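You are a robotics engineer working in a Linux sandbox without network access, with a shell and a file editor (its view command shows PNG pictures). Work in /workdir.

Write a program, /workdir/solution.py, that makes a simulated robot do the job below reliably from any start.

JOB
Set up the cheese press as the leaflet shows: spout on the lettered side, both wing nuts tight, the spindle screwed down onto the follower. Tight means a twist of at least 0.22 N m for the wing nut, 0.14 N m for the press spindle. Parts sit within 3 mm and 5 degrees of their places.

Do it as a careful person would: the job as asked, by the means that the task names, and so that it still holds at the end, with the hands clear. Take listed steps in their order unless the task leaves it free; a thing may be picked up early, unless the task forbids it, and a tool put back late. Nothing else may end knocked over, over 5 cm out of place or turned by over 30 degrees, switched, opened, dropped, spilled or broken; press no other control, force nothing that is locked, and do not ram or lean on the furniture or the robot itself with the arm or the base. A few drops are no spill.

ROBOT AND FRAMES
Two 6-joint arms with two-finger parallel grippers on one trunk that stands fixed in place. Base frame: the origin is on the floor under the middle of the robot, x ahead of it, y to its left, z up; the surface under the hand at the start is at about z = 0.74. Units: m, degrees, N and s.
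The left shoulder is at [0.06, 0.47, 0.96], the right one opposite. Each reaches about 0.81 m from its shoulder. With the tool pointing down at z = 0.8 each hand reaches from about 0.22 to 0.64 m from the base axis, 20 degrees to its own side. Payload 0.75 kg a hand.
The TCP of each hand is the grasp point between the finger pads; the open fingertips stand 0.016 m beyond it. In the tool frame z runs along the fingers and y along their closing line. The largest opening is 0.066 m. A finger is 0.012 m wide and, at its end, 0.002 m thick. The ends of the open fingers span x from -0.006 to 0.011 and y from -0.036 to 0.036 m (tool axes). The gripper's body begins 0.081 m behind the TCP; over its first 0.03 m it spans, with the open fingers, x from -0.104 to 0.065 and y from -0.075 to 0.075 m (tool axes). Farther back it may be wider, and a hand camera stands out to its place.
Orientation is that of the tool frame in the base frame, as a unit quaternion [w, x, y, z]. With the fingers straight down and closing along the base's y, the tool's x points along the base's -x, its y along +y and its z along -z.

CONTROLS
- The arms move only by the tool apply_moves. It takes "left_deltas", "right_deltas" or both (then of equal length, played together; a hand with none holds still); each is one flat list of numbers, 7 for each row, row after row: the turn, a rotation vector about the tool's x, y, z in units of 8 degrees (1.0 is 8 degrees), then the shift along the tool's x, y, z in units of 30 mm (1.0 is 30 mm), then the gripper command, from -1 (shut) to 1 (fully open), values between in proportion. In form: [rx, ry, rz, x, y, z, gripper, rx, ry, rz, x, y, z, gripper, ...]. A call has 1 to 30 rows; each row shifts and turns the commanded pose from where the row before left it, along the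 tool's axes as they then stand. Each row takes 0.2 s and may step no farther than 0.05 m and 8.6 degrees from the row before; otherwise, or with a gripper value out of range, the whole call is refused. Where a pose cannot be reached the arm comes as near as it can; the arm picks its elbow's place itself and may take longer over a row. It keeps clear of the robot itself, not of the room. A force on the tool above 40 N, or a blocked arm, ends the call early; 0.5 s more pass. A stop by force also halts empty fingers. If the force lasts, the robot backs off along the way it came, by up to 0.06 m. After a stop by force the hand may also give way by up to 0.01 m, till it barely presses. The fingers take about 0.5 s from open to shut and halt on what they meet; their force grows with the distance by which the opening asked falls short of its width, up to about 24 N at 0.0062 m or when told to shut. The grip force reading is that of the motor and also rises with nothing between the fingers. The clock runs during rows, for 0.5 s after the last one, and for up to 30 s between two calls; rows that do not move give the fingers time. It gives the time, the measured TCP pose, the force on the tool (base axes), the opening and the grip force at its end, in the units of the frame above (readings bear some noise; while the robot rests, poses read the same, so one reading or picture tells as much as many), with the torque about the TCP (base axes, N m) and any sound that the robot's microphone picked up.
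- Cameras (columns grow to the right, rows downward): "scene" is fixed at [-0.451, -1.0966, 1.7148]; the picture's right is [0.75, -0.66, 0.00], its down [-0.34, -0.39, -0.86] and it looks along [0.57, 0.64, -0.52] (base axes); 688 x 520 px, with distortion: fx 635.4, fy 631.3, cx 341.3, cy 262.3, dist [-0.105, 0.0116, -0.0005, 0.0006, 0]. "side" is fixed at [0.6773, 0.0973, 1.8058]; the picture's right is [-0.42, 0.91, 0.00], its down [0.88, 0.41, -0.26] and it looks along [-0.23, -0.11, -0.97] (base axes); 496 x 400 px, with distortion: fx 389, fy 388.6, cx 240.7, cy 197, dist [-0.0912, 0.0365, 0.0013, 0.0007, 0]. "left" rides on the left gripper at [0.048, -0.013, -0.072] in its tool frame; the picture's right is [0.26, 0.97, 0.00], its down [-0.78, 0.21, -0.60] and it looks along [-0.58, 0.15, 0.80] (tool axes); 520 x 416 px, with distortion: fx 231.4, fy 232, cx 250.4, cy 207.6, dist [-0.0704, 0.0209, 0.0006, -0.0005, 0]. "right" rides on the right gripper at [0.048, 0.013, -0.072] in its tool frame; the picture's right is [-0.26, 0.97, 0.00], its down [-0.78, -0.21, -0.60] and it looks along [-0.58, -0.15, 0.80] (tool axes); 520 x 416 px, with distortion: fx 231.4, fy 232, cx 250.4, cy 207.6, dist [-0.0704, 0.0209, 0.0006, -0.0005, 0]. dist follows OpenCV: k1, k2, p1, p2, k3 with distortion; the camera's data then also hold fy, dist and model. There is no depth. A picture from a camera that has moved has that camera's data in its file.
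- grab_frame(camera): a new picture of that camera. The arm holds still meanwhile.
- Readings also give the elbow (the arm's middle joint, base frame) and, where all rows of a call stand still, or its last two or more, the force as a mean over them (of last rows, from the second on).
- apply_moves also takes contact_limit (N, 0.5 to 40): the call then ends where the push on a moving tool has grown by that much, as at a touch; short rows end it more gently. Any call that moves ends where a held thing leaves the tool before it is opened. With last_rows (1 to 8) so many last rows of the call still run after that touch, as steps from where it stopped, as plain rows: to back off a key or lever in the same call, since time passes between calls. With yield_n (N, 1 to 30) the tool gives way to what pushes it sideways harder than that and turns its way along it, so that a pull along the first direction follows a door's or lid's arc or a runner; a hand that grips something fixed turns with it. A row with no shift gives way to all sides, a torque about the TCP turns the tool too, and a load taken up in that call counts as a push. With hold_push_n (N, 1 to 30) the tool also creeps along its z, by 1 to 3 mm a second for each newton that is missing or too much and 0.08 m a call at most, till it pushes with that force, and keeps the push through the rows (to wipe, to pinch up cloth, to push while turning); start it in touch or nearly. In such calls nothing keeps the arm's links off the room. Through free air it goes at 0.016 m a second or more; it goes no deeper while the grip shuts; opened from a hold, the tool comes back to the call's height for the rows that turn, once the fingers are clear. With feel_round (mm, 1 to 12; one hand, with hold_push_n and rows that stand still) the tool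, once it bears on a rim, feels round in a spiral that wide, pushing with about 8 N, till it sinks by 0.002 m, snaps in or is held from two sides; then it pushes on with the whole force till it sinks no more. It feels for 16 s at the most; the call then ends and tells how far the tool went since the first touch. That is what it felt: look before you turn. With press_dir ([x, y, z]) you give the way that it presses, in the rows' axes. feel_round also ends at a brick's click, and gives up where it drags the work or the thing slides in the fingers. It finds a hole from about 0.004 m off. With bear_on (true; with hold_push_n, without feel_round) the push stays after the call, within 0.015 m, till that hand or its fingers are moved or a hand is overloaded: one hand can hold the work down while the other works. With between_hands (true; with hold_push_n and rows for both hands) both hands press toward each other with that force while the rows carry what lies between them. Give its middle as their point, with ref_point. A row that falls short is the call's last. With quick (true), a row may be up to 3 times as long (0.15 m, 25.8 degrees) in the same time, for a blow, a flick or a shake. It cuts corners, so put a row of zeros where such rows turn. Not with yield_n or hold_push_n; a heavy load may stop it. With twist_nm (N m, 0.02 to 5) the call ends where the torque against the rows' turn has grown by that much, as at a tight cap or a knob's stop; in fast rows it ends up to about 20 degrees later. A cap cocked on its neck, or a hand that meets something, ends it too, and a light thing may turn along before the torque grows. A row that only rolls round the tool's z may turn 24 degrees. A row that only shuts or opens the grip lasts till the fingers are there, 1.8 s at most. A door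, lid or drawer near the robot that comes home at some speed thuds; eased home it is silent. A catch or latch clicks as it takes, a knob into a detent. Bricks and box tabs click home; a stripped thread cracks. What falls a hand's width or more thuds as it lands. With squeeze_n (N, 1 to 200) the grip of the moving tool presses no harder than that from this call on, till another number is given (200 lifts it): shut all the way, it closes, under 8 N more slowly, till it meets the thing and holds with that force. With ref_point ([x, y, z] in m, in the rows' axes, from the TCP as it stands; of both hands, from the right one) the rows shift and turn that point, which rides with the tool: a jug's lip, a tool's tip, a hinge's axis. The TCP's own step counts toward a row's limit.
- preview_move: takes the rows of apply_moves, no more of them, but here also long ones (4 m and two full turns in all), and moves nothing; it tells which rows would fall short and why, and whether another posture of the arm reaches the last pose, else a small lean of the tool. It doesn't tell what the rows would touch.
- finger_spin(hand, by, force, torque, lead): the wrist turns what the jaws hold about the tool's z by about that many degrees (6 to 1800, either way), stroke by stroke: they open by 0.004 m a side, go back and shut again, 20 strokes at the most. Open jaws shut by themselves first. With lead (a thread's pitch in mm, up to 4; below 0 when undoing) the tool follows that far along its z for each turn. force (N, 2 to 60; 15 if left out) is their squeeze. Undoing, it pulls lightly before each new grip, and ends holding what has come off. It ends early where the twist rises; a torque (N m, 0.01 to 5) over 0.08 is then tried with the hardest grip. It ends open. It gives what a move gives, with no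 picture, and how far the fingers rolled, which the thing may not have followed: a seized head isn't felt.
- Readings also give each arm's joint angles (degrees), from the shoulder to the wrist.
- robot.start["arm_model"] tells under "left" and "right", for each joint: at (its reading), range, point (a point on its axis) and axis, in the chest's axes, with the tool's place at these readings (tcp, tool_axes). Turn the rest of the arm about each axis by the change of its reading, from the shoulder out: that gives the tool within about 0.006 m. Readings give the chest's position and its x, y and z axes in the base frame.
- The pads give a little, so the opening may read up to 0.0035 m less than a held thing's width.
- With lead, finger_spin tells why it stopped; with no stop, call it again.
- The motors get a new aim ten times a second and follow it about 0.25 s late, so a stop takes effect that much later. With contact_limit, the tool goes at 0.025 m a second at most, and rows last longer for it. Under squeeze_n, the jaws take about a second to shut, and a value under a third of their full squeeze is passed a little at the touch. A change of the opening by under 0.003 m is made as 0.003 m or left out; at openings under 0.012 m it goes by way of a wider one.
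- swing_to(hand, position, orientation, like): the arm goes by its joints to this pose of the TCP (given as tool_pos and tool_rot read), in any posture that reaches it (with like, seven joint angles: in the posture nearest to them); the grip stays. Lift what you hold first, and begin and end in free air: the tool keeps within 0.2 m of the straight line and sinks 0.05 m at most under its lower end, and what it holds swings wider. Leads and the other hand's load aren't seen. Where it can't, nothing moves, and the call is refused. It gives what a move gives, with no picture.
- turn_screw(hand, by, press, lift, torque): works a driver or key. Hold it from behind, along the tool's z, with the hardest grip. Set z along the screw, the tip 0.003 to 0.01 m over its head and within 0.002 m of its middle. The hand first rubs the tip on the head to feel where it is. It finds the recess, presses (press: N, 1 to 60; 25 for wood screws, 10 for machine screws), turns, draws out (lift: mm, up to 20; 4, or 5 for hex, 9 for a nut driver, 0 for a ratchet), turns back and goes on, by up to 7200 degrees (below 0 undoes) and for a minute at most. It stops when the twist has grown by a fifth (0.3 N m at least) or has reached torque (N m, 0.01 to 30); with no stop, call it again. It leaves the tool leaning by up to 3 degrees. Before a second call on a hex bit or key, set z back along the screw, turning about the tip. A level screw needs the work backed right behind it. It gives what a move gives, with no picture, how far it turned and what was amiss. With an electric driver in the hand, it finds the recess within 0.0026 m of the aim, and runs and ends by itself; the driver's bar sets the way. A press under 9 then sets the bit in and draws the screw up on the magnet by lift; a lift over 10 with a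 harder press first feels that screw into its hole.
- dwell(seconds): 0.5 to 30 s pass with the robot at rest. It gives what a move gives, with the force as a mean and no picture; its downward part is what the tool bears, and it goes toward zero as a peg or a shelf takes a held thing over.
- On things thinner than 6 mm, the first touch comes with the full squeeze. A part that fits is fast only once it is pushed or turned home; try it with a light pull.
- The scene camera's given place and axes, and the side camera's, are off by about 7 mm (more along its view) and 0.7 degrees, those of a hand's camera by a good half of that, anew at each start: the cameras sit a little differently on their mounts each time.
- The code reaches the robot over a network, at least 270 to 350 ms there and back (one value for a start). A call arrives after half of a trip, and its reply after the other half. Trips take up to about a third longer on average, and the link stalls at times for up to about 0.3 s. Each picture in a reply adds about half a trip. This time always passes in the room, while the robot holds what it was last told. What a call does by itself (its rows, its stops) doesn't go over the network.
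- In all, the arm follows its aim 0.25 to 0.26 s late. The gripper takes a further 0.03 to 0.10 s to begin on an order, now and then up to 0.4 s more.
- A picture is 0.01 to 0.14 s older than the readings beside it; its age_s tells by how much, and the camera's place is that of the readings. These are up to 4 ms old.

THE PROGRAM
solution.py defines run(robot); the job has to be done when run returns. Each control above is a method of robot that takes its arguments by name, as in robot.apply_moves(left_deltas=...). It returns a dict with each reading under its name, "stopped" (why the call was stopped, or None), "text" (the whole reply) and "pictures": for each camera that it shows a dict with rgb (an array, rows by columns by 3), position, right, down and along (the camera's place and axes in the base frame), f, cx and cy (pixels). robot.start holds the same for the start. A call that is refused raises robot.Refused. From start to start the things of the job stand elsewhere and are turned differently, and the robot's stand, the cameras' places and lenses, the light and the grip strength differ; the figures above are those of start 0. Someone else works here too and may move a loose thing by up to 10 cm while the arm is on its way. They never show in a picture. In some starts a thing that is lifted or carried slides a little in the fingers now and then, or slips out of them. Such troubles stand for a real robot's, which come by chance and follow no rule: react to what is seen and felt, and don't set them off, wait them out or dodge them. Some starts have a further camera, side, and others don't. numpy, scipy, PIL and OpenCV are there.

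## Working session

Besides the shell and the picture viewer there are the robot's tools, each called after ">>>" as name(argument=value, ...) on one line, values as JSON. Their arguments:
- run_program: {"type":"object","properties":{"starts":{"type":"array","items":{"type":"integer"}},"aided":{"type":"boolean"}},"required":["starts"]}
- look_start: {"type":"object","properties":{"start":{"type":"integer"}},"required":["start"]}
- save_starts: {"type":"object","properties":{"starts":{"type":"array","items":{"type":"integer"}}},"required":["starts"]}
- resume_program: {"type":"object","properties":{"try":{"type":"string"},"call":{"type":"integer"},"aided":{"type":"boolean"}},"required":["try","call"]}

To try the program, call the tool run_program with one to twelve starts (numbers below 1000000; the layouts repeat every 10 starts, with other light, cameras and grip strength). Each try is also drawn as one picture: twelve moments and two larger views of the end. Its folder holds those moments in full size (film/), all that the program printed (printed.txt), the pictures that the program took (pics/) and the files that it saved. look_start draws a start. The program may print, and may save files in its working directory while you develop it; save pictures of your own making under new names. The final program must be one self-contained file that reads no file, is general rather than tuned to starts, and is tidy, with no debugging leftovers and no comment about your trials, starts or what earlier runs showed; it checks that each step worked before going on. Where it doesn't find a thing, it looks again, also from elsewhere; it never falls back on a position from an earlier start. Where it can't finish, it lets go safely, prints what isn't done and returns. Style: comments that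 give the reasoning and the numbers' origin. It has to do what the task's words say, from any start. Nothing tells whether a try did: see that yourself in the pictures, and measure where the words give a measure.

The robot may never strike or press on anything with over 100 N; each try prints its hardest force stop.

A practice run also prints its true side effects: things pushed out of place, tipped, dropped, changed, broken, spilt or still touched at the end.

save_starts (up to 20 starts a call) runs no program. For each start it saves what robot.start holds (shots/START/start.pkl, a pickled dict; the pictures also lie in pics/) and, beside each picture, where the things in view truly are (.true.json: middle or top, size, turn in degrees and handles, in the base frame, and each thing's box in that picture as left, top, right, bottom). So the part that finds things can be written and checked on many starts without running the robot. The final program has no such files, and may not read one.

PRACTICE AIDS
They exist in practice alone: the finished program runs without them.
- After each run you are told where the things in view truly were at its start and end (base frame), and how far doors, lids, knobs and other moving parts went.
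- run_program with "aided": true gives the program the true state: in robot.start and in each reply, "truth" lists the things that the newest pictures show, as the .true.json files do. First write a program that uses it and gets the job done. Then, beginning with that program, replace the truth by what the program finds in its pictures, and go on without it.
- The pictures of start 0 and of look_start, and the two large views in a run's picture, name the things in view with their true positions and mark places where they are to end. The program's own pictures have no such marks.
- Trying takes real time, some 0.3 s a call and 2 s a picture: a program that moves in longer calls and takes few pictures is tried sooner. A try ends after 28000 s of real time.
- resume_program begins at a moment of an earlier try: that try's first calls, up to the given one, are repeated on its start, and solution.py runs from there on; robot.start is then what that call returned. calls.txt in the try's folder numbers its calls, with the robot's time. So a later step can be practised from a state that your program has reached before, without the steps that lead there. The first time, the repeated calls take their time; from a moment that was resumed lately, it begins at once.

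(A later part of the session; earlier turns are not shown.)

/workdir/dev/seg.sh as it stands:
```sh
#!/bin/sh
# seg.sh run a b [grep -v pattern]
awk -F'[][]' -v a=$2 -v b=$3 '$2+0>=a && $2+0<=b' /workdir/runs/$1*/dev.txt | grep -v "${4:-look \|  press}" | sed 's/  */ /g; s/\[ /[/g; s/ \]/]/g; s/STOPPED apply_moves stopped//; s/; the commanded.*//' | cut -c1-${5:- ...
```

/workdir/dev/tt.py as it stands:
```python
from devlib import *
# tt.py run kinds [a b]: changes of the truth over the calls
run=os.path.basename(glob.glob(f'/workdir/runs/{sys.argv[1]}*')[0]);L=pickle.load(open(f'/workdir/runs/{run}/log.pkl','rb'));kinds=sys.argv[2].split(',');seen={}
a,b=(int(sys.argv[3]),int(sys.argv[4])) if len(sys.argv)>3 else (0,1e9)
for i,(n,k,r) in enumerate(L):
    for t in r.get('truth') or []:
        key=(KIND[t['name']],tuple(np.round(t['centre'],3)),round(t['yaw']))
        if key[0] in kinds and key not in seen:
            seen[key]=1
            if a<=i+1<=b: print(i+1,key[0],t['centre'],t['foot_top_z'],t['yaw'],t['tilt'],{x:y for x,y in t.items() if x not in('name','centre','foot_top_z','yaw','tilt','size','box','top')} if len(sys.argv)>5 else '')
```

```bash
cd /workdir; sh dev/seg.sh 021_start33 915 1100 "look \|  press" 200 | head -120
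```

```text
[915] t 1936.1
[915] CHECKPOINT nuts call 915
[917] TAKE spindle right lean 15 [3.1314 49.0377 71.5429 4.6984 43.3918 -5.3701]
[926] took 0.0395 [-0.4 0.1 0.5] [0.1 -0.1 0.5]
[934] at spindle 189.9 [1. -0.1 -1.3] 0.0395 TRUE [0.307, -0.138] z189-264 yaw-165 tilt1
[937] at spindle 176.3 [0. 1.1 2.] 0.0395 TRUE [0.308, -0.136] z176-250 yaw-164 tilt1
[937] peck [0.7 1.3 -2.7] [0. -0.3 0.2]
[940] at spindle 176.0 [0.4 1.6 1.6] 0.0395 TRUE [0.307, -0.135] z175-250 yaw-164 tilt1
[940] peck [-0. 1.6 -3.] [-0.1 -0.5 0.7]
[943] at spindle 175.1 [-1.6 1.1 1.6] 0.0395 TRUE [0.307, -0.138] z175-250 yaw-164 tilt1
[943] peck [-0.1 -0.4 -3.9] [-0.1 -0.1 0.3]
[948] at spindle 145.0 [-0.9 -4.1 0.5] 0.0395 TRUE [0.307, -0.137] z145-220 yaw-164 tilt1
[948] pressed [0.3 1.4 -34.] [-0.4 -0.1 0.6]
[953] at spindle 145.6 [0. 0. -1.] 0.0556 TRUE [0.501, -0.182] z-24-52 yaw-132 tilt74
[960] height 145.6 [-0. 1.6 0.] [-0.4 -0.1 0.]
[961] aimed roll 104.2 cmd 103.9 F [1. 1.9 0.4] T [0.09 -0.05 0.05] gap 0.0588 [0.4 0.4 218.3] [-47.8 173.3 0.4] TRUE [0.501, -0.182] z-24-52 yaw-132 tilt74 []
[962] stroke roll 103.7 cmd 103.9 F [1.3 0.6 -0.4] T [0. 0.02 -0.01] gap 0.0 [-0.4 0.2 218.7] [48.6 -173.3 -0.3] TRUE [0.501, -0.182] z-24-52 yaw-132 tilt74 []
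[963] stroke roll 103.7 cmd 103.9 F [-0.5 -1. -0.7] T [0.15 -0.04 -0.01] gap 0.0 [-0.4 0. 218.9] [48.6 -173.3 -0.3] TRUE [0.501, -0.182] z-24-52 yaw-132 tilt74 []
[964] stroke roll 103.5 cmd 103.9 F [0.3 0.1 -1.6] T [0.09 -0.02 -0.02] gap 0.0 [-0.3 -0.2 219.1] [48.8 -173.2 -0.3] TRUE [0.501, -0.182] z-24-52 yaw-132 tilt74 []
[965] stroke roll 103.9 cmd 103.9 F [-0.7 0.2 -0.9] T [0.15 -0.07 -0.02] gap 0.0 [-0.2 0.8 219.1] [-48.3 173.2 0.4] TRUE [0.501, -0.182] z-24-52 yaw-132 tilt74 []
[967] height 143.1 [-0. 1.6 0.] [-0.4 -0.1 0.]
[971] aimed roll 104.0 cmd 104.0 F [0.5 -0.2 -0.9] T [0.13 -0.14 0.01] gap 0.0584 [0.8 -0.8 216.1] [-47.8 173.4 0.1] TRUE [0.501, -0.182] z-24-52 yaw-132 tilt74 []
[972] stroke roll 103.7 cmd 104.0 F [0.3 1. -0.4] T [0.01 0.06 0.] gap 0.0 [-0.3 0.1 216.4] [48.4 -173.3 -0.4] TRUE [0.501, -0.182] z-24-52 yaw-132 tilt74 []
[973] stroke roll 103.9 cmd 104.0 F [-1.1 -1.9 -1.3] T [0.17 -0.1 0.] gap 0.0 [-0.1 0.6 216.1] [-48.3 173.1 0.4] TRUE [0.501, -0.182] z-24-52 yaw-132 tilt74 []
[974] stroke roll 103.7 cmd 104.0 F [1.2 1. 0.1] T [-0.01 0.07 -0.03] gap 0.0 [0.2 -0.3 216.4] [-48.4 173.4 0.3] TRUE [0.501, -0.182] z-24-52 yaw-132 tilt74 []
[975] stroke roll 103.9 cmd 104.0 F [1.8 1.1 0.2] T [-0.01 0.05 0.03] gap 0.0 [0. 0.5 216.6] [-48.2 173.3 0.5] TRUE [0.501, -0.182] z-24-52 yaw-132 tilt74 []
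[977] height 140.6 [-0. 1.5 0.] [-0.4 -0.1 0.]
[978] aimed roll 104.1 cmd 104.0 F [-0.1 -0.5 -2.3] T [0.13 -0.13 0.02] gap 0.0577 [-0.2 -0.4 213.] [47.9 -173.5 -0.3] TRUE [0.501, -0.182] z-24-52 yaw-132 tilt74 []
[979] stroke roll 103.7 cmd 104.0 F [-1.3 -1.4 -1.7] T [0.15 -0.06 -0.05] gap 0.0 [0.1 -0.9 213.5] [48.4 -173.3 -0.] TRUE [0.501, -0.182] z-24-52 yaw-132 tilt74 []
[980] stroke roll 104.2 cmd 104.0 F [0.7 1.5 -1.7] T [0.18 -0.11 0.] gap 0.0 [-0.4 0. 213.7] [-47.9 173.4 0.3] TRUE [0.501, -0.182] z-24-52 yaw-132 tilt74 []
[981] stroke roll 103.6 cmd 104.0 F [1.1 0.1 -0.8] T [-0.1 0.03 0.03] gap 0.0 [-0.7 -0.1 213.9] [-48.7 173.3 0.4] TRUE [0.501, -0.182] z-24-52 yaw-132 tilt74 []
[982] stroke roll 103.5 cmd 104.0 F [0.6 0.5 0.6] T [-0.17 0.11 -0.01] gap 0.0 [-0.5 -0.1 214.] [-48.8 173.2 0.4] TRUE [0.501, -0.182] z-24-52 yaw-132 tilt74 []
[984] height 138.1 [-0. 1.5 0.] [-0.4 -0.1 0.]
[986] aimed roll 103.9 cmd 104.0 F [-0.8 -0.2 -1.8] T [0.12 -0.12 -0.05] gap 0.0581 [-0.1 0. 210.9] [48.3 -173.4 -0.] TRUE [0.501, -0.182] z-24-52 yaw-132 tilt74 []
[987] stroke roll 103.4 cmd 104.0 F [1.7 2.2 -0.5] T [0.14 -0.06 0.] gap 0.0 [0.2 0.2 210.7] [-49.1 173.1 0.] TRUE [0.501, -0.182] z-24-52 yaw-132 tilt74 []
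[988] stroke roll 103.5 cmd 104.0 F [-0.7 -0.3 -0.2] T [-0.01 0.07 0.] gap 0.0 [0.3 -0.9 211.] [48.7 -173.2 -0.] TRUE [0.501, -0.182] z-24-52 yaw-132 tilt74 []
[989] stroke roll 103.4 cmd 104.0 F [2.6 2.6 -0.4] T [-0.02 0.06 0.01] gap 0.0 [-0.2 -0.1 211.] [-48.9 173.1 0.3] TRUE [0.501, -0.182] z-24-52 yaw-132 tilt74 []
[990] stroke roll 103.3 cmd 104.0 F [-1.8 -2.2 -1.5] T [0.14 -0.13 0.] gap 0.0 [-0.1 -0.6 211.3] [-49.1 173.2 0.2] TRUE [0.501, -0.182] z-24-52 yaw-132 tilt74 []
[992] height 135.6 [-0. 1.5 0.] [-0.4 -0.1 0.]
[996] aimed roll 103.8 cmd 104.0 F [1.9 1.8 0.3] T [0.08 0. 0.02] gap 0.0577 [1. 0.2 208.6] [-48.3 173.1 0.4] TRUE [0.501, -0.182] z-24-52 yaw-132 tilt74 []
[997] stroke roll 103.3 cmd 104.0 F [0.9 0.4 -1.6] T [0.16 -0.11 -0.02] gap 0.0 [-0.3 -0.8 208.3] [49.1 -173. 0.1] TRUE [0.501, -0.182] z-24-52 yaw-132 tilt74 []
[998] stroke roll 103.5 cmd 104.0 F [1.6 1.6 -0.1] T [-0.17 0.08 0.04] gap 0.0 [-0.7 -0.8 208.6] [48.7 -173.1 -0.] TRUE [0.501, -0.182] z-24-52 yaw-132 tilt74 []
[999] stroke roll 103.5 cmd 104.0 F [1.4 2.6 0.] T [0.01 -0.01 0.05] gap 0.0 [-0.4 -0.3 209.1] [-48.9 173.2 0.2] TRUE [0.501, -0.182] z-24-52 yaw-132 tilt74 []
[1000] stroke roll 103.5 cmd 104.0 F [1.5 0.8 -0.2] T [0.08 -0.04 -0.01] gap 0.0 [-0.3 -0.6 209.2] [-48.9 173.2 0.2] TRUE [0.501, -0.182] z-24-52 yaw-132 tilt74 []
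[1002] height 133.1 [-0. 1.5 0.] [-0.4 -0.1 0.]
[1005] aimed roll 103.5 cmd 103.7 F [-1.6 -1. -1.4] T [0.14 -0.06 -0.01] gap 0.0577 [-0.2 -0.4 205.8] [48.8 -173.3 -0.2] TRUE [0.501, -0.182] z-24-52 yaw-132 tilt74 []
[1006] stroke roll 103.4 cmd 103.7 F [3.3 3.8 -0.2] T [-0.16 0.08 0.02] gap 0.0 [0. -0.2 206.2] [-48.9 173.2 0.3] TRUE [0.501, -0.182] z-24-52 yaw-132 tilt74 []
[1007] stroke roll 103.1 cmd 103.7 F [1.7 1.4 0.4] T [-0.16 0.11 0.04] gap 0.0 [-0.4 -0.1 206.8] [49.3 -173.1 -0.5] TRUE [0.501, -0.182] z-24-52 yaw-132 tilt74 []
[1008] stroke roll 103.5 cmd 103.7 F [-0.5 0.9 -0.3] T [0.06 -0.02 0.01] gap 0.0 [0.3 -0.6 206.8] [48.8 -173.3 -0.2] TRUE [0.501, -0.182] z-24-52 yaw-132 tilt74 []
[1009] stroke roll 103.5 cmd 103.7 F [-1.1 -0.6 -0.6] T [0.16 -0.08 -0.02] gap 0.0 [0. 0. 207.1] [-48.7 173.2 0.3] TRUE [0.501, -0.182] z-24-52 yaw-132 tilt74 []
[1011] height 130.6 [0. 1.5 0.] [-0.4 -0.1 0.]
[1013] aimed roll 104.2 cmd 104.0 F [2. 2.7 0.7] T [-0.09 0.14 0.01] gap 0.0577 [0.5 -0.2 203.9] [-47.8 173.4 0.1] TRUE [0.501, -0.182] z-24-52 yaw-132 tilt74 []
[1014] stroke roll 103.7 cmd 104.0 F [-0.4 -1.5 -0.3] T [0.16 -0.07 -0.03] gap 0.0 [0.7 0.1 204.] [-48.5 173.2 0.2] TRUE [0.501, -0.182] z-24-52 yaw-132 tilt74 []
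[1015] stroke roll 103.9 cmd 104.0 F [0.1 0.5 -0.6] T [-0.02 0.07 0.02] gap 0.0 [0.4 -0.5 204.4] [-48.2 173.3 0.1] TRUE [0.501, -0.182] z-24-52 yaw-132 tilt74 []
[1016] stroke roll 103.5 cmd 104.0 F [-0.2 1.4 -0.6] T [0.09 -0.02 -0.02] gap 0.0 [0.6 -0.8 204.5] [48.6 -173.3 -0.2] TRUE [0.501, -0.182] z-24-52 yaw-132 tilt74 []
[1017] stroke roll 103.8 cmd 104.0 F [2.2 1. 0.8] T [-0.06 0.04 0.01] gap 0.0 [0.4 -0.1 204.6] [-48.2 173.3 0.5] TRUE [0.501, -0.182] z-24-52 yaw-132 tilt74 []
[1019] height 128.1 [0. 1.5 0.] [-0.4 -0.1 0.]
[1020] aimed roll 104.3 cmd 104.0 F [-1.5 -1.9 -1.7] T [0.17 -0.12 -0.02] gap 0.0577 [-0.5 -0.6 202.1] [-47.6 173.6 0.5] TRUE [0.501, -0.182] z-24-52 yaw-132 tilt74 []
[1021] stroke roll 103.7 cmd 104.0 F [-1.6 -1.6 -0.5] T [0.16 -0.07 0.] gap 0.0 [0.4 -0.7 202.3] [-48.4 173.2 0.2] TRUE [0.501, -0.182] z-24-52 yaw-132 tilt74 []
[1022] stroke roll 103.6 cmd 104.0 F [-0.6 -1.3 -2.3] T [0.12 -0.11 -0.01] gap 0.0 [0.5 -0.7 202.6] [-48.6 173.1 0.2] TRUE [0.501, -0.182] z-24-52 yaw-132 tilt74 []
[1023] stroke roll 103.9 cmd 104.0 F [-0.6 -0.7 -1.] T [-0.06 0.11 -0.02] gap 0.0 [0.1 -1.2 202.8] [-48.2 173.4 -0.] TRUE [0.501, -0.182] z-24-52 yaw-132 tilt74 []
[1024] stroke roll 104.0 cmd 104.0 F [1.3 1.3 0.2] T [-0.09 0.13 -0.03] gap 0.0 [0.1 -0.6 202.9] [-48. 173.3 0.3] TRUE [0.501, -0.182] z-24-52 yaw-132 tilt74 []
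[1026] height 125.6 [0. 1.4 0.] [-0.4 -0.1 0.]
[1028] aimed roll 103.8 cmd 104.0 F [-0.3 1. -0.6] T [0.1 0.03 -0.02] gap 0.0577 [0.3 0.1 198.7] [-48.3 173.3 0.3] TRUE [0.501, -0.182] z-24-52 yaw-132 tilt74 []
[1029] stroke roll 103.5 cmd 104.0 F [0.7 1.4 -0.1] T [0.12 -0.05 -0.02] gap 0.0 [0.9 -0.8 199.1] [-48.6 173.2 0.1] TRUE [0.501, -0.182] z-24-52 yaw-132 tilt74 []
[1030] stroke roll 103.8 cmd 104.0 F [0.3 -0.4 -0.4] T [0.08 0.01 -0.06] gap 0.0 [0.6 -0.4 199.4] [48.3 -173.4 -0.2] TRUE [0.501, -0.182] z-24-52 yaw-132 tilt74 []
[1031] stroke roll 103.8 cmd 104.0 F [-1.1 -0.1 -0.7] T [0.11 -0.12 -0.01] gap 0.0 [1. -0.5 199.6] [-48.3 173.2 0.1] TRUE [0.501, -0.182] z-24-52 yaw-132 tilt74 []
[1032] stroke roll 103.5 cmd 104.0 F [1.2 0.4 0.1] T [0.01 0.06 -0.04] gap 0.0 [0.5 0.2 199.7] [-48.6 173.2 0.5] TRUE [0.501, -0.182] z-24-52 yaw-132 tilt74 []
[1034] height 123.1 [0. 1.4 0.] [-0.4 -0.1 0.]
[1036] aimed roll 104.0 cmd 104.0 F [-0.8 -1.3 -1.1] T [-0.1 -0.01 0.03] gap 0.0577 [0. -1.1 196.7] [48. -173.5 -0.2] TRUE [0.501, -0.182] z-24-52 yaw-132 tilt74 []
[1037] stroke roll 103.7 cmd 104.0 F [-0.8 -2.1 -1.8] T [0.12 -0.03 -0.01] gap 0.0 [0.5 -0.4 196.8] [-48.3 173.3 0.5] TRUE [0.501, -0.182] z-24-52 yaw-132 tilt74 []
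[1038] stroke roll 103.9 cmd 104.0 F [0.2 0.2 -0.5] T [0.03 0.04 0.] gap 0.0 [0.1 -1. 197.2] [-48.1 173.4 0.1] TRUE [0.501, -0.182] z-24-52 yaw-132 tilt74 []
[1039] stroke roll 104.0 cmd 104.0 F [0.6 1.3 0.4] T [-0.08 0.02 0.01] gap 0.0 [0.2 -0.9 197.5] [-48.1 173.2 0.1] TRUE [0.501, -0.182] z-24-52 yaw-132 tilt74 []
[1040] stroke roll 103.7 cmd 104.0 F [-1.2 -1.5 -1.4] T [0.12 -0.08 -0.01] gap 0.0 [0.6 -0. 198.] [-48.5 173.1 0.5] TRUE [0.501, -0.182] z-24-52 yaw-132 tilt74 []
[1040] t 2333.4
[1040] CHECKPOINT spindle call 1040
[1040] end 3261 s real 320 cpu
```

```bash
cd /workdir; ls runs/021_start33 runs/021_start33/film | head -50; tail -30 runs/021_start33/printed.txt | cut -c1-200
```

```text
runs/021_start33:
bar.state
calls.txt
dev.txt
filled.state
film
film.png
log.pkl
mold.state
near.state
nearleft.state
nut1.state
nuts.state
o
pics
printed.txt
snaps.pkl
solution.py
spindle.state
survey.state
tray.state
tube1.state
tubes.state
washer1.state
washers.state

runs/021_start33/film:
00_0s.png
01_60s.png
02_137s.png
03_250s.png
04_362s.png
05_568s.png
06_785s.png
07_1137s.png
08_1339s.png
09_1657s.png
10_1944s.png
11_2334s.png
```

```bash
cd /workdir; cat dev/oc.py; python3 - <<'E'
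import pickle
L=pickle.load(open('runs/021_start33/log.pkl','rb'))
for i in range(943,962):
    n,k,r=L[i]
    tr=[ (t['name'],t['centre'],t['foot_top_z'],t['tilt']) for t in r.get('truth') or [] if 'spindle' in t['name']]
    print(i+1,n,{a:(b if not isinstance(b,list) else len(b)//7) for a,b in k.items()},r.get('t'),r.get('stopped'),r.get('right_tool_pos'),r.get('right_finger_gap'),tr,[v for kk,v in r.items() if 'sound' in kk], r.get('text','')[-100:] if n!='grab_frame' else '')
E
sh dev/seg.sh 021_start33 940 961 "xxx" 200
```

```text
# oc.py run a b cols scale [kind size]: overlays of the looks between two calls, cropped round a kind of thing
from devlib import *
run=os.path.basename(glob.glob(f'/workdir/runs/{sys.argv[1]}*')[0]);S=snaps(run)
calls=eval(sys.argv[2]);cols=int(sys.argv[3]);sc=float(sys.argv[4]);kind=sys.argv[5] if len(sys.argv)>5 else None;size=int(sys.argv[6]) if len(sys.argv)>6 else 60
L=pickle.load(open(f'/workdir/runs/{run}/log.pkl','rb'));out=[]
for s in S:
    if s['call'] in calls:
        v=snap_view(s);raw=cv2.imread(s['file'])
        if kind:
            c=[t for t in s['things'] if t[0]==kind];h=[t for t in c if t[2] in('left','right')]
            t=(h or [min(c,key=lambda t:norm(t[1][:3,3]-s['hand'][:3,3]))])[0];uv=v.project(place(t[1],SHAPES[kind].middle)).round().astype(int)
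            x0,y0=np.clip(uv-size,0,v.size-2*size)
        else: x0=y0=0
        im=raw[y0:y0+2*size,x0:x0+2*size] if kind else raw;im=cv2.resize(im,None,fx=sc,fy=sc,interpolation=cv2.INTER_CUBIC)
        B=[(SHAPES[n],P) for n,P,_ in s['things'] if n!='tip']
        for n,P,_ in s['things']:
            if n=='leaflet': continue
            for p in v.outline(SHAPES[n],P,[b for b in B if b[1] is not P and not(n=='tip' and b[0] is SHAPES['base'])])[1]:
                q=((p-[x0,y0]+.5)*sc-.5).round().astype(int);cv2.circle(im,tuple(map(int,q)),1 if sc>1.5 else 0,(0,0,255) if n==kind else (255,255,0) if n=='tip' else (0,255,0),-1)
        cv2.putText(im,f"{s['call']} {s['side'][0]}",(3,14),0,.5,(0,255,255),1);out.append(im)
mont(out,'/workdir/v/o.png',cols,1)
944 apply_moves {'right_deltas': 3} 2009.1 None [0.3053, -0.1527, 0.9645] 0.0395 [('press spindle', [0.307, -0.138, 0.942], [0.905, 0.98], 1)] [] st position: [-0.0001, -0.0, 0.9601]
chest axes: [[1.0, 0.0, 0.0], [0.0, 1.0, 0.0], [0.0, 0.0, 1.0]]
945 apply_moves {'right_deltas': 3} 2010.5 None [0.3054, -0.1525, 0.9556] 0.0395 [('press spindle', [0.307, -0.137, 0.933], [0.896, 0.97], 1)] [] st position: [-0.0001, -0.0, 0.9601]
chest axes: [[1.0, 0.0, 0.0], [0.0, 1.0, 0.0], [0.0, 0.0, 1.0]]
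946 apply_moves {'right_deltas': 3} 2011.9 None [0.3054, -0.1526, 0.9449] 0.0395 [('press spindle', [0.307, -0.137, 0.922], [0.885, 0.96], 1)] [] st position: [-0.0001, -0.0, 0.9601]
chest axes: [[1.0, 0.0, 0.0], [0.0, 1.0, 0.0], [0.0, 0.0, 1.0]]
947 grab_frame {'camera': 'left'} None None None None [('press spindle', [0.307, -0.137, 0.922], [0.885, 0.96], 1)] [] 
948 grab_frame {'camera': 'right'} None None None None [('press spindle', [0.307, -0.137, 0.922], [0.885, 0.96], 1)] [] 
949 apply_moves {'right_deltas': 1} 2015.5 None [0.3054, -0.1521, 0.9451] 0.0395 [('press spindle', [0.307, -0.136, 0.923], [0.885, 0.96], 1)] [] st position: [-0.0001, -0.0, 0.9601]
chest axes: [[1.0, 0.0, 0.0], [0.0, 1.0, 0.0], [0.0, 0.0, 1.0]]
950 apply_moves {'right_deltas': 1, 'squeeze_n': 200} 2016.8 None [0.3054, -0.1505, 0.9461] 0.0556 [('press spindle', [0.498, -0.181, 0.755], [0.719, 0.792], 77)] []  [-0.0001, -0.0, 0.9601]
chest axes: [[1.0, 0.0, 0.0], [0.0, 1.0, 0.0], [0.0, 0.0, 1.0]]
heard: thud
951 apply_moves {'right_deltas': 7} 2019.0 None [0.2654, -0.1432, 0.9503] 0.0556 [('press spindle', [0.501, -0.182, 0.754], [0.716, 0.792], 74)] [] st position: [-0.0001, -0.0, 0.9601]
chest axes: [[1.0, 0.0, 0.0], [0.0, 1.0, 0.0], [0.0, 0.0, 1.0]]
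952 grab_frame {'camera': 'left'} None None None None [('press spindle', [0.501, -0.182, 0.754], [0.716, 0.792], 74)] [] 
953 grab_frame {'camera': 'right'} None None None None [('press spindle', [0.501, -0.182, 0.754], [0.716, 0.792], 74)] [] 
954 apply_moves {'left_deltas': 29} 2028.6 None [0.2653, -0.1426, 0.9507] 0.0556 [('press spindle', [0.501, -0.182, 0.754], [0.716, 0.792], 74)] [] st position: [-0.0001, -0.0, 0.9601]
chest axes: [[1.0, 0.0, 0.0], [0.0, 1.0, 0.0], [0.0, 0.0, 1.0]]
955 apply_moves {'right_deltas': 30} 2035.7 None [0.3029, -0.1374, 0.9947] 0.0556 [('press spindle', [0.501, -0.182, 0.754], [0.716, 0.792], 74)] [] st position: [-0.0001, -0.0, 0.9601]
chest axes: [[1.0, 0.0, 0.0], [0.0, 1.0, 0.0], [0.0, 0.0, 1.0]]
956 apply_moves {'right_deltas': 4} 2037.3 None [0.3034, -0.1384, 0.9842] 0.0556 [('press spindle', [0.501, -0.182, 0.754], [0.716, 0.792], 74)] [] st position: [-0.0001, -0.0, 0.9601]
chest axes: [[1.0, 0.0, 0.0], [0.0, 1.0, 0.0], [0.0, 0.0, 1.0]]
957 grab_frame {'camera': 'right'} None None None None [('press spindle', [0.501, -0.182, 0.754], [0.716, 0.792], 74)] [] 
958 apply_moves {'right_deltas': 6} 2040.7 None [0.3031, -0.1362, 0.96] 0.0556 [('press spindle', [0.501, -0.182, 0.754], [0.716, 0.792], 74)] [] st position: [-0.0001, -0.0, 0.9601]
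chest axes: [[1.0, 0.0, 0.0], [0.0, 1.0, 0.0], [0.0, 0.0, 1.0]]
959 apply_moves {'right_deltas': 1, 'squeeze_n': 200} 2041.8 None [0.3036, -0.1363, 0.9599] 0.0588 [('press spindle', [0.501, -0.182, 0.754], [0.716, 0.792], 74)] [] st position: [-0.0001, -0.0, 0.9601]
chest axes: [[1.0, 0.0, 0.0], [0.0, 1.0, 0.0], [0.0, 0.0, 1.0]]
960 grab_frame {'camera': 'right'} None None None None [('press spindle', [0.501, -0.182, 0.754], [0.716, 0.792], 74)] [] 
961 apply_moves {'right_deltas': 4} 2044.8 None [0.3032, -0.1362, 0.959] 0.0588 [('press spindle', [0.501, -0.182, 0.754], [0.716, 0.792], 74)] [] st position: [-0.0001, -0.0, 0.9601]
chest axes: [[1.0, 0.0, 0.0], [0.0, 1.0, 0.0], [0.0, 0.0, 1.0]]
962 apply_moves {'right_deltas': 19, 'twist_nm': 0.1} 2050.3 None [0.3024, -0.1363, 0.9594] 0.0 [('press spindle', [0.501, -0.182, 0.754], [0.716, 0.792], 74)] [] st position: [-0.0001, -0.0, 0.9601]
chest axes: [[1.0, 0.0, 0.0], [0.0, 1.0, 0.0], [0.0, 0.0, 1.0]]
[940] look 284 right cro28 nut51 spi70
[940] at spindle 176.0 [0.4 1.6 1.6] 0.0395 TRUE [0.307, -0.135] z175-250 yaw-164 tilt1
[940] peck [-0. 1.6 -3.] [-0.1 -0.5 0.7]
[942] look 285 left bas20 boa89 cro25 tra22 mol13 tub5 nut31 nut40 was0 was48 spi58
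[943] look 286 right cro15 nut40 spi67
[943] at spindle 175.1 [-1.6 1.1 1.6] 0.0395 TRUE [0.307, -0.138] z175-250 yaw-164 tilt1
[943] peck [-0.1 -0.4 -3.9] [-0.1 -0.1 0.3]
[944] press [-0.5 -0.1 18.4] 0 [0.3 -1.1 1.8] 0.0395
[945] press [-0.3 0.4 9.3] 0 [-0.4 -0.3 2.2] 0.0395
[946] press [-0.3 0.7 -1.6] 0 [-0.9 -4.1 0.5] 0.0395
[947] look 287 left bas12 boa89 cro28 tra22 mol13 tub0 nut21 nut41 was29 spi78
[948] look 288 right boa96 cro14 nut51 nut67 spi61
[948] at spindle 145.0 [-0.9 -4.1 0.5] 0.0395 TRUE [0.307, -0.137] z145-220 yaw-164 tilt1
[948] pressed [0.3 1.4 -34.] [-0.4 -0.1 0.6]
[952] look 289 left bas12 boa87 cro20 tra21 mol15 tub0 nut10 nut31 was30 spi36
[953] look 290 right boa93 cro53 nut45 nut39 was88 was60 spi38
[953] at spindle 145.6 [0. 0. -1.] 0.0556 TRUE [0.501, -0.182] z-24-52 yaw-132 tilt74
[957] look 291 right bas27 boa99 cro14 tra13 mol20 fol13 spi24
[960] look 292 right bas24 boa99 cro13 tra12 mol16 fol34 spi28
[960] height 145.6 [-0. 1.6 0.] [-0.4 -0.1 0.]
[961] aimed roll 104.2 cmd 103.9 F [1. 1.9 0.4] T [0.09 -0.05 0.05] gap 0.0588 [0.4 0.4 218.3] [-47.8 173.3 0.4] TRUE [0.501, -0.182] z-24-52 yaw-132 tilt74 []
```

```bash
cd /workdir/dev; python3 oc.py 021_start33 "[933,934,947,948,952,953]" 3 1; cd ..; python3 dev/tt.py 021_start33 base 0 1040 | tail -20
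```

```text
316 base [0.323, -0.072, 0.843] [0.74, 0.946] -83.0 0 
317 base [0.319, -0.092, 0.843] [0.74, 0.946] -88.0 0 
318 base [0.319, -0.093, 0.843] [0.74, 0.945] -88.0 0 
319 base [0.313, -0.112, 0.843] [0.74, 0.946] -92.0 0 
320 base [0.313, -0.113, 0.843] [0.74, 0.945] -92.0 0 
321 base [0.307, -0.136, 0.843] [0.74, 0.946] -97.0 0 
323 base [0.307, -0.137, 0.843] [0.74, 0.945] -97.0 0 
726 base [0.307, -0.138, 0.843] [0.74, 0.945] -97.0 0 
734 base [0.308, -0.138, 0.843] [0.74, 0.945] -97.0 0 
739 base [0.308, -0.139, 0.843] [0.74, 0.946] -97.0 0 
875 base [0.304, -0.135, 0.843] [0.74, 0.946] -100.0 0 
876 base [0.302, -0.133, 0.843] [0.74, 0.946] -101.0 0 
877 base [0.3, -0.132, 0.843] [0.74, 0.946] -101.0 0 
878 base [0.299, -0.131, 0.843] [0.74, 0.946] -102.0 0 
887 base [0.287, -0.12, 0.843] [0.74, 0.945] -106.0 0 
901 base [0.287, -0.12, 0.843] [0.74, 0.946] -107.0 0 
903 base [0.286, -0.12, 0.843] [0.74, 0.946] -107.0 0 
904 base [0.286, -0.119, 0.843] [0.74, 0.946] -107.0 0 
912 base [0.29, -0.114, 0.843] [0.74, 0.947] -109.0 1 
913 base [0.289, -0.114, 0.843] [0.74, 0.945] -109.0 0 
```

View /workdir/v/o.png

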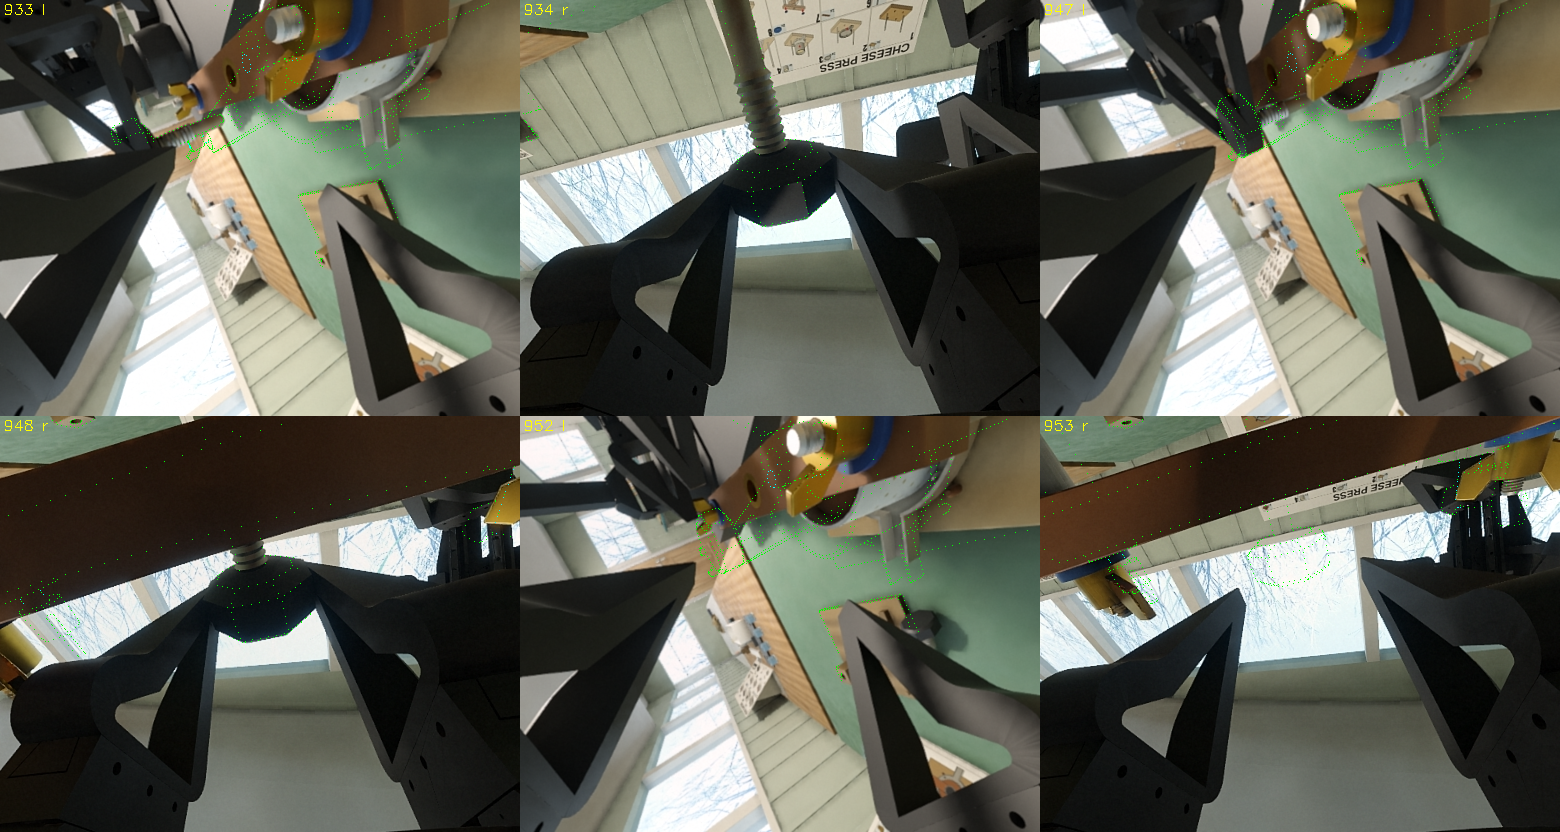

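```bash
cd /workdir; for s in 30 31 32 33 35 37 38 39; do echo "== $s"; grep -n "TAKE tube\|TROUBLE\|seated tube\|STOPPED" runs/021_start$s/dev.txt | sed 's/^[0-9]*://; s/  */ /g' | awk -F'[][]' '$2+0>295' | cut -c1-150 | head -14; done
```

```text
== 30
[352] TROUBLE the follower sits 2.9 mm off
[391] TROUBLE the follower sits 3.5 mm off
[504] TAKE tube right lean 8 [ 23.6572 46.608 54.9325 5.8167 69.3585 -20.1436]
[671] TROUBLE the tube does not go into its place
[685] TAKE tube right lean 4 [ 17.9687 9.5171 120.5585 -2.9577 48.4001 101.624 ]
[687] TROUBLE the tube is not where it was
== 31
[317] TAKE tube right lean 8 [15.4685 41.94 63.9512 -0.1416 66.7045 11.6234]
[329] STOPPED apply_moves stopped in row 7 (right hand): the held thing left the tool; the commanded pose is now the measured one
[329] TROUBLE the tube slipped out of the fingers
[339] TAKE tube right lean 8 [15.035 41.5799 64.4231 1.3707 66.2308 2.6072]
[485] STOPPED apply_moves stopped in row 3 (right hand): the force on the tool passed its limit at 40 N (the readings are from after the stop); the co
[490] seated tube [ 0.4 0.4 146.4] [-1.7 -1.9 62.1] TRUE [0.426, -0.114] z179-305 yaw-60 tilt2
[490] TROUBLE the tube sits 146.4 mm too high
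[514] seated tube [ 0.7 0.4 146.2] [-2.4 -2.8 62.2] TRUE [0.425, -0.114] z179-305 yaw-61 tilt3
[514] TROUBLE the tube sits 146.3 mm too high
[534] seated tube [ 0.6 0.5 146. ] [-1.4 -3.8 62.2] TRUE [0.425, -0.115] z179-305 yaw-61 tilt4
[534] TROUBLE the tube sits 146.1 mm too high
== 32
[395] TAKE tube right lean 4 [18.7615 40.5231 66.0921 3.1444 70.7154 25.4575]
[482] seated tube [0.4 0.1 1.1] [ 0.6 -0.7 -164.9] TRUE [0.302, -0.218] z35-160 yaw-61 tilt1
[484] TAKE tube right lean 8 [24.5732 44.3634 59.1818 5.2979 69.274 0.1685]
[560] seated tube [0. 0.7 0.5] [ 0.4 -0.1 -44.9] TRUE [0.307, -0.028] z35-160 yaw-64 tilt0
[610] STOPPED apply_moves stopped in row 3 (right hand): the force on the tool passed its limit at 40 N (the readings are from after the stop); the co
[737] STOPPED apply_moves stopped in row 6 (right hand): the held thing left the tool; the commanded pose is now the measured one
[737] TROUBLE the nut slipped out of the fingers
[756] STOPPED apply_moves stopped in row 9 (right hand): the held thing left the tool; the commanded pose is now the measured one
[756] TROUBLE the nut slipped out of the fingers
== 33
[328] TAKE tube right lean 4 [16.5372 42.698 62.0307 2.9868 70.0914 7.2121]
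[414] seated tube [0.2 0. 0.5] [ -0. -0.4 -14.7] TRUE [0.295, -0.232] z35-160 yaw-52 tilt0
[416] TAKE tube right lean 8 [23.1958 45.3151 57.4122 3.2297 68.074 0.5987]
[481] seated tube [0.1 0.7 1. ] [ 0.3 0.2 -88.6] TRUE [0.318, -0.043] z35-160 yaw-56 tilt0
[650] STOPPED apply_moves stopped in row 4 (right hand): the held thing left the tool; the commanded pose is now the measured one
[650] TROUBLE the nut slipped out of the fingers
[742] STOPPED apply_moves stopped in row 19 (right hand): the torque grew by the amount asked; the commanded pose is now the measured one
[887] STOPPED apply_moves stopped in row 19 (right hand): the held thing left the tool; the commanded pose is now the measured one
== 35
[354] TAKE tube right lean 4 [27.3568 45.355 57.5278 -3.4297 73.6739 -3.7557]
[444] seated tube [0.1 0. 0.2] [ -0.2 0.1 -14.9] TRUE [0.285, -0.316] z35-160 yaw-101 tilt0
[446] TAKE tube right lean 4 [ 20.6501 36.4709 73.932 -1.8131 66.1288 -19.8041]
[521] seated tube [-0.4 0.3 0.7] [ -0.1 -0.6 -149.5] TRUE [0.283, -0.126] z35-160 yaw-83 tilt0
[523] TROUBLE no grasp for the crossbar
[523] TROUBLE no grasp for the crossbar
[523] TROUBLE no grasp for the crossbar
[523] TROUBLE no grasp for the crossbar
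== 37
[300] TAKE tube right lean 12 [28.2961 50.7377 47.6314 3.8075 70.2342 -9.6258]
[537] STOPPED apply_moves stopped in row 3 (right hand): the force on the tool passed its limit at 41 N (the readings are from after the stop); the co
[542] seated tube [-1.6 -0.7 1.2] [0.6 0.1 1.6] TRUE [0.334, -0.051] z35-160 yaw-48 tilt0
[543] TAKE tube right lean 8 [22.8454 45.5383 57.3268 1.6725 69.553 3.3172]
[786] STOPPED apply_moves stopped in row 3 (right hand): the force on the tool passed its limit at 40 N (the readings are from after the stop); the co
[791] seated tube [ 1.6 -1.2 144.9] [ 1.2 -4.8 -90.2] TRUE [0.303, -0.237] z179-305 yaw-45 tilt4
[791] TROUBLE the tube sits 144.9 mm too high
[805] STOPPED apply_moves stopped in row 3 (right hand): the force on the tool passed its limit at 41 N (the readings are from after the stop); the co
[810] seated tube [ 1.6 -1. 144.9] [ 2.1 -4.3 -90.2] TRUE [0.303, -0.238] z179-305 yaw-46 tilt4
[810] TROUBLE the tube sits 144.8 mm too high
[824] STOPPED apply_moves stopped in row 3 (right hand): the force on the tool passed its limit at 42 N (the readings are from after the stop); the co
[829] seated tube [ 1.7 -0.9 144.9] [ 2.6 -4.2 -90.2] TRUE [0.303, -0.238] z179-305 yaw-46 tilt4
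[829] TROUBLE the tube sits 144.8 mm too high
[842] STOPPED apply_moves stopped in row 3 (right hand): the force on the tool passed its limit at 40 N (the readings are from after the stop); the co
== 38
[356] TAKE tube right lean 8 [25.4534 51.1786 46.3844 0.2151 74.2342 -8.0986]
[444] STOPPED apply_moves stopped in row 3 (right hand): the force on the tool passed its limit at 42 N (the readings are from after the stop); the co
[449] seated tube [ 0.1 -0.3 0.1] [-0. -0.5 15.3] TRUE [0.298, -0.239] z35-160 yaw-60 tilt0
[451] TAKE tube right lean 8 [19.1744 44.6309 58.6546 -0.6213 68.5591 0.4233]
[527] seated tube [-0.2 0.7 0.7] [ 0.2 -0.3 45.2] TRUE [0.329, -0.051] z35-160 yaw-56 tilt0
[691] STOPPED apply_moves stopped in row 11 (right hand): the held thing left the tool; the commanded pose is now the measured one
[691] TROUBLE the nut slipped out of the fingers
[789] STOPPED apply_moves stopped in row 19 (right hand): the force on the tool passed its limit at 40 N (the readings are from after the stop); the c
[907] STOPPED apply_moves stopped in row 19 (right hand): the torque grew by the amount asked; the commanded pose is now the measured one
[925] TROUBLE the spindle is not where it was
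[931] TROUBLE the spindle is not where it was
== 39
[394] TAKE tube right lean 8 [19.715 45.9932 56.3642 -1.1124 68.6709 9.5371]
[478] seated tube [0.1 0.1 0.7] [ 0. -0.2 -44.5] TRUE [0.318, -0.256] z35-160 yaw-60 tilt0
[480] TAKE tube right lean 12 [25.8977 48.9758 51.1443 -0.3286 66.8055 4.3395]
[704] TROUBLE the tube does not go into its place
```

```bash
cd /workdir; sh dev/seg.sh 021_start39 394 450 "look " 150 | head -90
```

```text
[394] plan []
[394] t 830.9
[394] CHECKPOINT near call 394
[394] TAKE tube right lean 8 [19.715 45.9932 56.3642 -1.1124 68.6709 9.5371]
[406] took 0.0188 [-3.3 -0.2 -3.2] [0.1 -2. -0.]
[414] at tube 217.3 [0.9 1.4 -0.8] 0.0188 TRUE [0.318, -0.258] z217-341 yaw-55 tilt1
[417] at tube 204.1 [1.9 1.7 5.2] 0.0188 TRUE [0.318, -0.255] z204-328 yaw-55 tilt0
[417] peck [0.1 0. -1.5] [-0.1 0. 0.4]
[418] press [-0.1 1.2 17.2] 3.2 [1.9 1. 7.7] 0.0188
[419] press [-0.3 1. 14.6] 5.3 [3.4 2.5 10.8] 0.0186
[420] press [-0.6 0.5 13.5] 8.6 [3. 2.7 13.9] 0.0186
[421] press [-0.8 -0.1 12.1] 11.6 [-1.1 0.3 13.4] 0.0186
[423] at tube 198.7 [-1.1 0.3 13.4] 0.0186 TRUE [0.318, -0.256] z198-323 yaw-60 tilt0
[423] pressed [0.3 -0.4 -6.9] [0.5 -0.3 0.5]
[428] at tube 198.3 [1.2 -0.2 0.5] 0.0397 TRUE [0.318, -0.256] z198-323 yaw-60 tilt0
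[434] press [-0.2 -0.8 163.3] 4.1 [1.1 0.5 7.3] 0.0116
[435] press [-0.2 -0.8 163.3] 8.3 [-1.6 -2. 7.3] 0.0116
[436] press [-0.4 -0.5 163.2] 12.4 [-3. -1.2 11.9] 0.0116
[437] press [-0.4 -0.5 162.8] 16.3 [-1.4 -0.9 15.4] 0.0116
[438] press [-0.4 -0.4 160.8] 18.7 [0.5 0.3 16.6] 0.0116
[439] press [-0.1 -0.3 156.6] 19.1 [-0.7 0. 16.1] 0.0116
[440] press [-0.3 -0.3 152.3] 19.5 [1.3 0.9 17.4] 0.0116
[441] press [-0. -0.1 147.8] 19.7 [-0.1 1.3 19.] 0.0116
[442] press [-0.3 -0.3 142.3] 19.0 [1.5 0.5 18.5] 0.0116
[443] press [0.3 0.2 137.2] 18.7 [0.5 0.5 17.5] 0.0116
[444] press [0.5 0.3 132.] 18.3 [-0.1 1.1 18.3] 0.0116
[445] press [0. 0.2 126.9] 17.9 [1.2 1.3 18.8] 0.0116
[446] press [-0.2 -0.3 121.] 16.9 [1.6 1.4 18.1] 0.0116
[447] press [-0.2 -0. 116.1] 16.7 [1. 2.4 18.5] 0.0116
[448] press [-0. -0.1 110.8] 16.2 [1.2 0.1 18.7] 0.0116
[449] press [0.9 0.6 106.5] 16.6 [0.7 -0.1 17.5] 0.0116
[450] press [0.6 0.3 101.3] 16.2 [-0.4 1.8 18.8] 0.0116
```

```bash
cd /workdir; sh dev/seg.sh 021_start39 480 530 "look " 130 | head -70; echo; sh dev/seg.sh 021_start30 504 550 "look " 130 | head -60
```

```text
[480] TAKE tube right lean 12 [25.8977 48.9758 51.1443 -0.3286 66.8055 4.3395]
[490] took 0.0186 [0.4 0.5 1.] [-0.2 -0.3 0.1]
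[497] at tube 216.4 [4.1 4.8 1.4] 0.0186 TRUE [0.317, -0.066] z215-340 yaw-50 tilt0
[500] at tube 206.1 [4.8 7.5 3.] 0.0186 TRUE [0.316, -0.066] z205-329 yaw-50 tilt0
[500] peck [0.3 -0.8 0.7] [0.2 -0.2 0.2]
[501] press [-0.9 -0.1 19.3] 3.5 [3.2 6. 7.6] 0.0186
[502] press [-0.9 -0.5 18.4] 7.3 [2. 3.4 8.2] 0.0186
[503] press [-1.5 -1.3 16.6] 10.5 [2.2 3.9 11.2] 0.0186
[505] at tube 201.9 [2.2 3.9 11.2] 0.0186 TRUE [0.316, -0.067] z200-325 yaw-49 tilt1
[505] pressed [-0.2 -0.8 -3.5] [0.7 -0.4 0.1]
[509] at tube 207.0 [4.8 6.5 3.7] 0.0186 TRUE [0.319, -0.065] z205-331 yaw-49 tilt3
[509] peck [4.7 3.3 1.5] [2.4 -1.1 0.1]
[512] at tube 206.6 [5.4 8.4 3.1] 0.0186 TRUE [0.314, -0.069] z205-330 yaw-48 tilt0
[512] peck [-2. -3.2 1.2] [0.5 -0.2 0.8]
[515] at tube 205.8 [6. 8.4 3.2] 0.0186 TRUE [0.317, -0.065] z205-329 yaw-49 tilt0
[515] peck [0.6 -0.5 0.4] [0.1 -0.2 0.3]
[516] press [-1.1 -1. 19.5] 3.7 [3.9 7.7 6.1] 0.0186
[517] press [-1.3 -1.4 17.8] 7.0 [3.4 6.7 9.5] 0.0186
[518] press [-1.9 -1.9 17.8] 11.2 [-1.1 -0.9 8.6] 0.0186
[520] at tube 202.8 [-1.1 -0.9 8.6] 0.0186 TRUE [0.316, -0.067] z202-327 yaw-49 tilt1
[520] pressed [-0.4 -1.2 -2.6] [0.6 -0.3 0.1]
[524] at tube 206.8 [6.2 8.1 3.9] 0.0186 TRUE [0.319, -0.064] z205-331 yaw-49 tilt3
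[524] peck [5.3 3.7 1.3] [1.9 -1.1 2.1]
[527] at tube 205.9 [5.5 9.3 3.2] 0.0186 TRUE [0.311, -0.068] z205-330 yaw-51 tilt1
[527] peck [-3.7 -1.5 0.5] [0.4 -0.1 0.8]
[530] at tube 206.8 [3.5 7.2 2.6] 0.0186 TRUE [0.314, -0.065] z205-330 yaw-52 tilt1
[530] peck [-1.1 1.5 1.4] [0.9 -0.7 0.4]

[504] plan []
[504] t 1013.0
[504] CHECKPOINT near call 504
[504] TAKE tube right lean 8 [23.6572 46.608 54.9325 5.8167 69.3585 -20.1436]
[514] took 0.0185 [-1.3 -0. -0.8] [-0. -0.9 0.]
[521] at tube 219.8 [-2.1 -3.7 -4.3] 0.0185 TRUE [0.335, -0.048] z218-343 yaw-88 tilt0
[524] at tube 206.9 [5.6 10.3 2.5] 0.0185 TRUE [0.334, -0.047] z205-330 yaw-88 tilt0
[524] peck [-0.4 0.5 1.1] [0.4 -0.3 0.1]
[525] press [-0.8 -0.5 19.7] 3.5 [5.8 8.4 5.5] 0.0185
[526] press [-1. -0.6 18.9] 7.3 [0.7 1.9 0.] 0.0185
[527] press [-1.2 -1.2 17.8] 10.9 [3.4 4.4 7.3] 0.0185
[529] at tube 204.1 [3.4 4.4 7.3] 0.0185 TRUE [0.334, -0.048] z203-327 yaw-87 tilt1
[529] pressed [-0.9 -0.4 -1.8] [0.8 -0.5 0.1]
[533] at tube 207.0 [7.3 9.9 3.2] 0.0185 TRUE [0.336, -0.047] z206-331 yaw-87 tilt1
[533] peck [1. 0. 1.1] [0.3 0.1 -0.]
[534] press [1.2 -0.7 20.9] 4.0 [6.2 7.8 6.] 0.0185
[535] press [0.5 -2. 20.7] 8.1 [6.7 7.9 7.6] 0.0185
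[536] press [0.3 -2.4 20.8] 12.4 [-1.8 -3. 2.8] 0.0185
[538] at tube 206.9 [-1.8 -3. 2.8] 0.0185 TRUE [0.335, -0.049] z205-331 yaw-87 tilt3
[538] pressed [1.3 0.7 1.1] [2.3 -1.4 -1.1]
[542] at tube 207.5 [5.8 9.8 3.6] 0.0185 TRUE [0.335, -0.046] z206-331 yaw-86 tilt0
[542] peck [0.3 1.5 1.6] [0.4 -0.2 -0.]
[543] press [0.2 0.6 20.7] 3.7 [8. 10.7 4.8] 0.0185
[544] press [-0.2 -0.2 20.6] 7.8 [5.1 6.7 6.3] 0.0185
[545] press [-0.8 -1.2 20.5] 12.0 [1.2 1.2 4.4] 0.0185
[547] at tube 206.5 [1.2 1.2 4.4] 0.0185 TRUE [0.334, -0.047] z205-330 yaw-86 tilt2
[547] pressed [-0.3 0.4 0.7] [0.9 -0.5 -0.]
```

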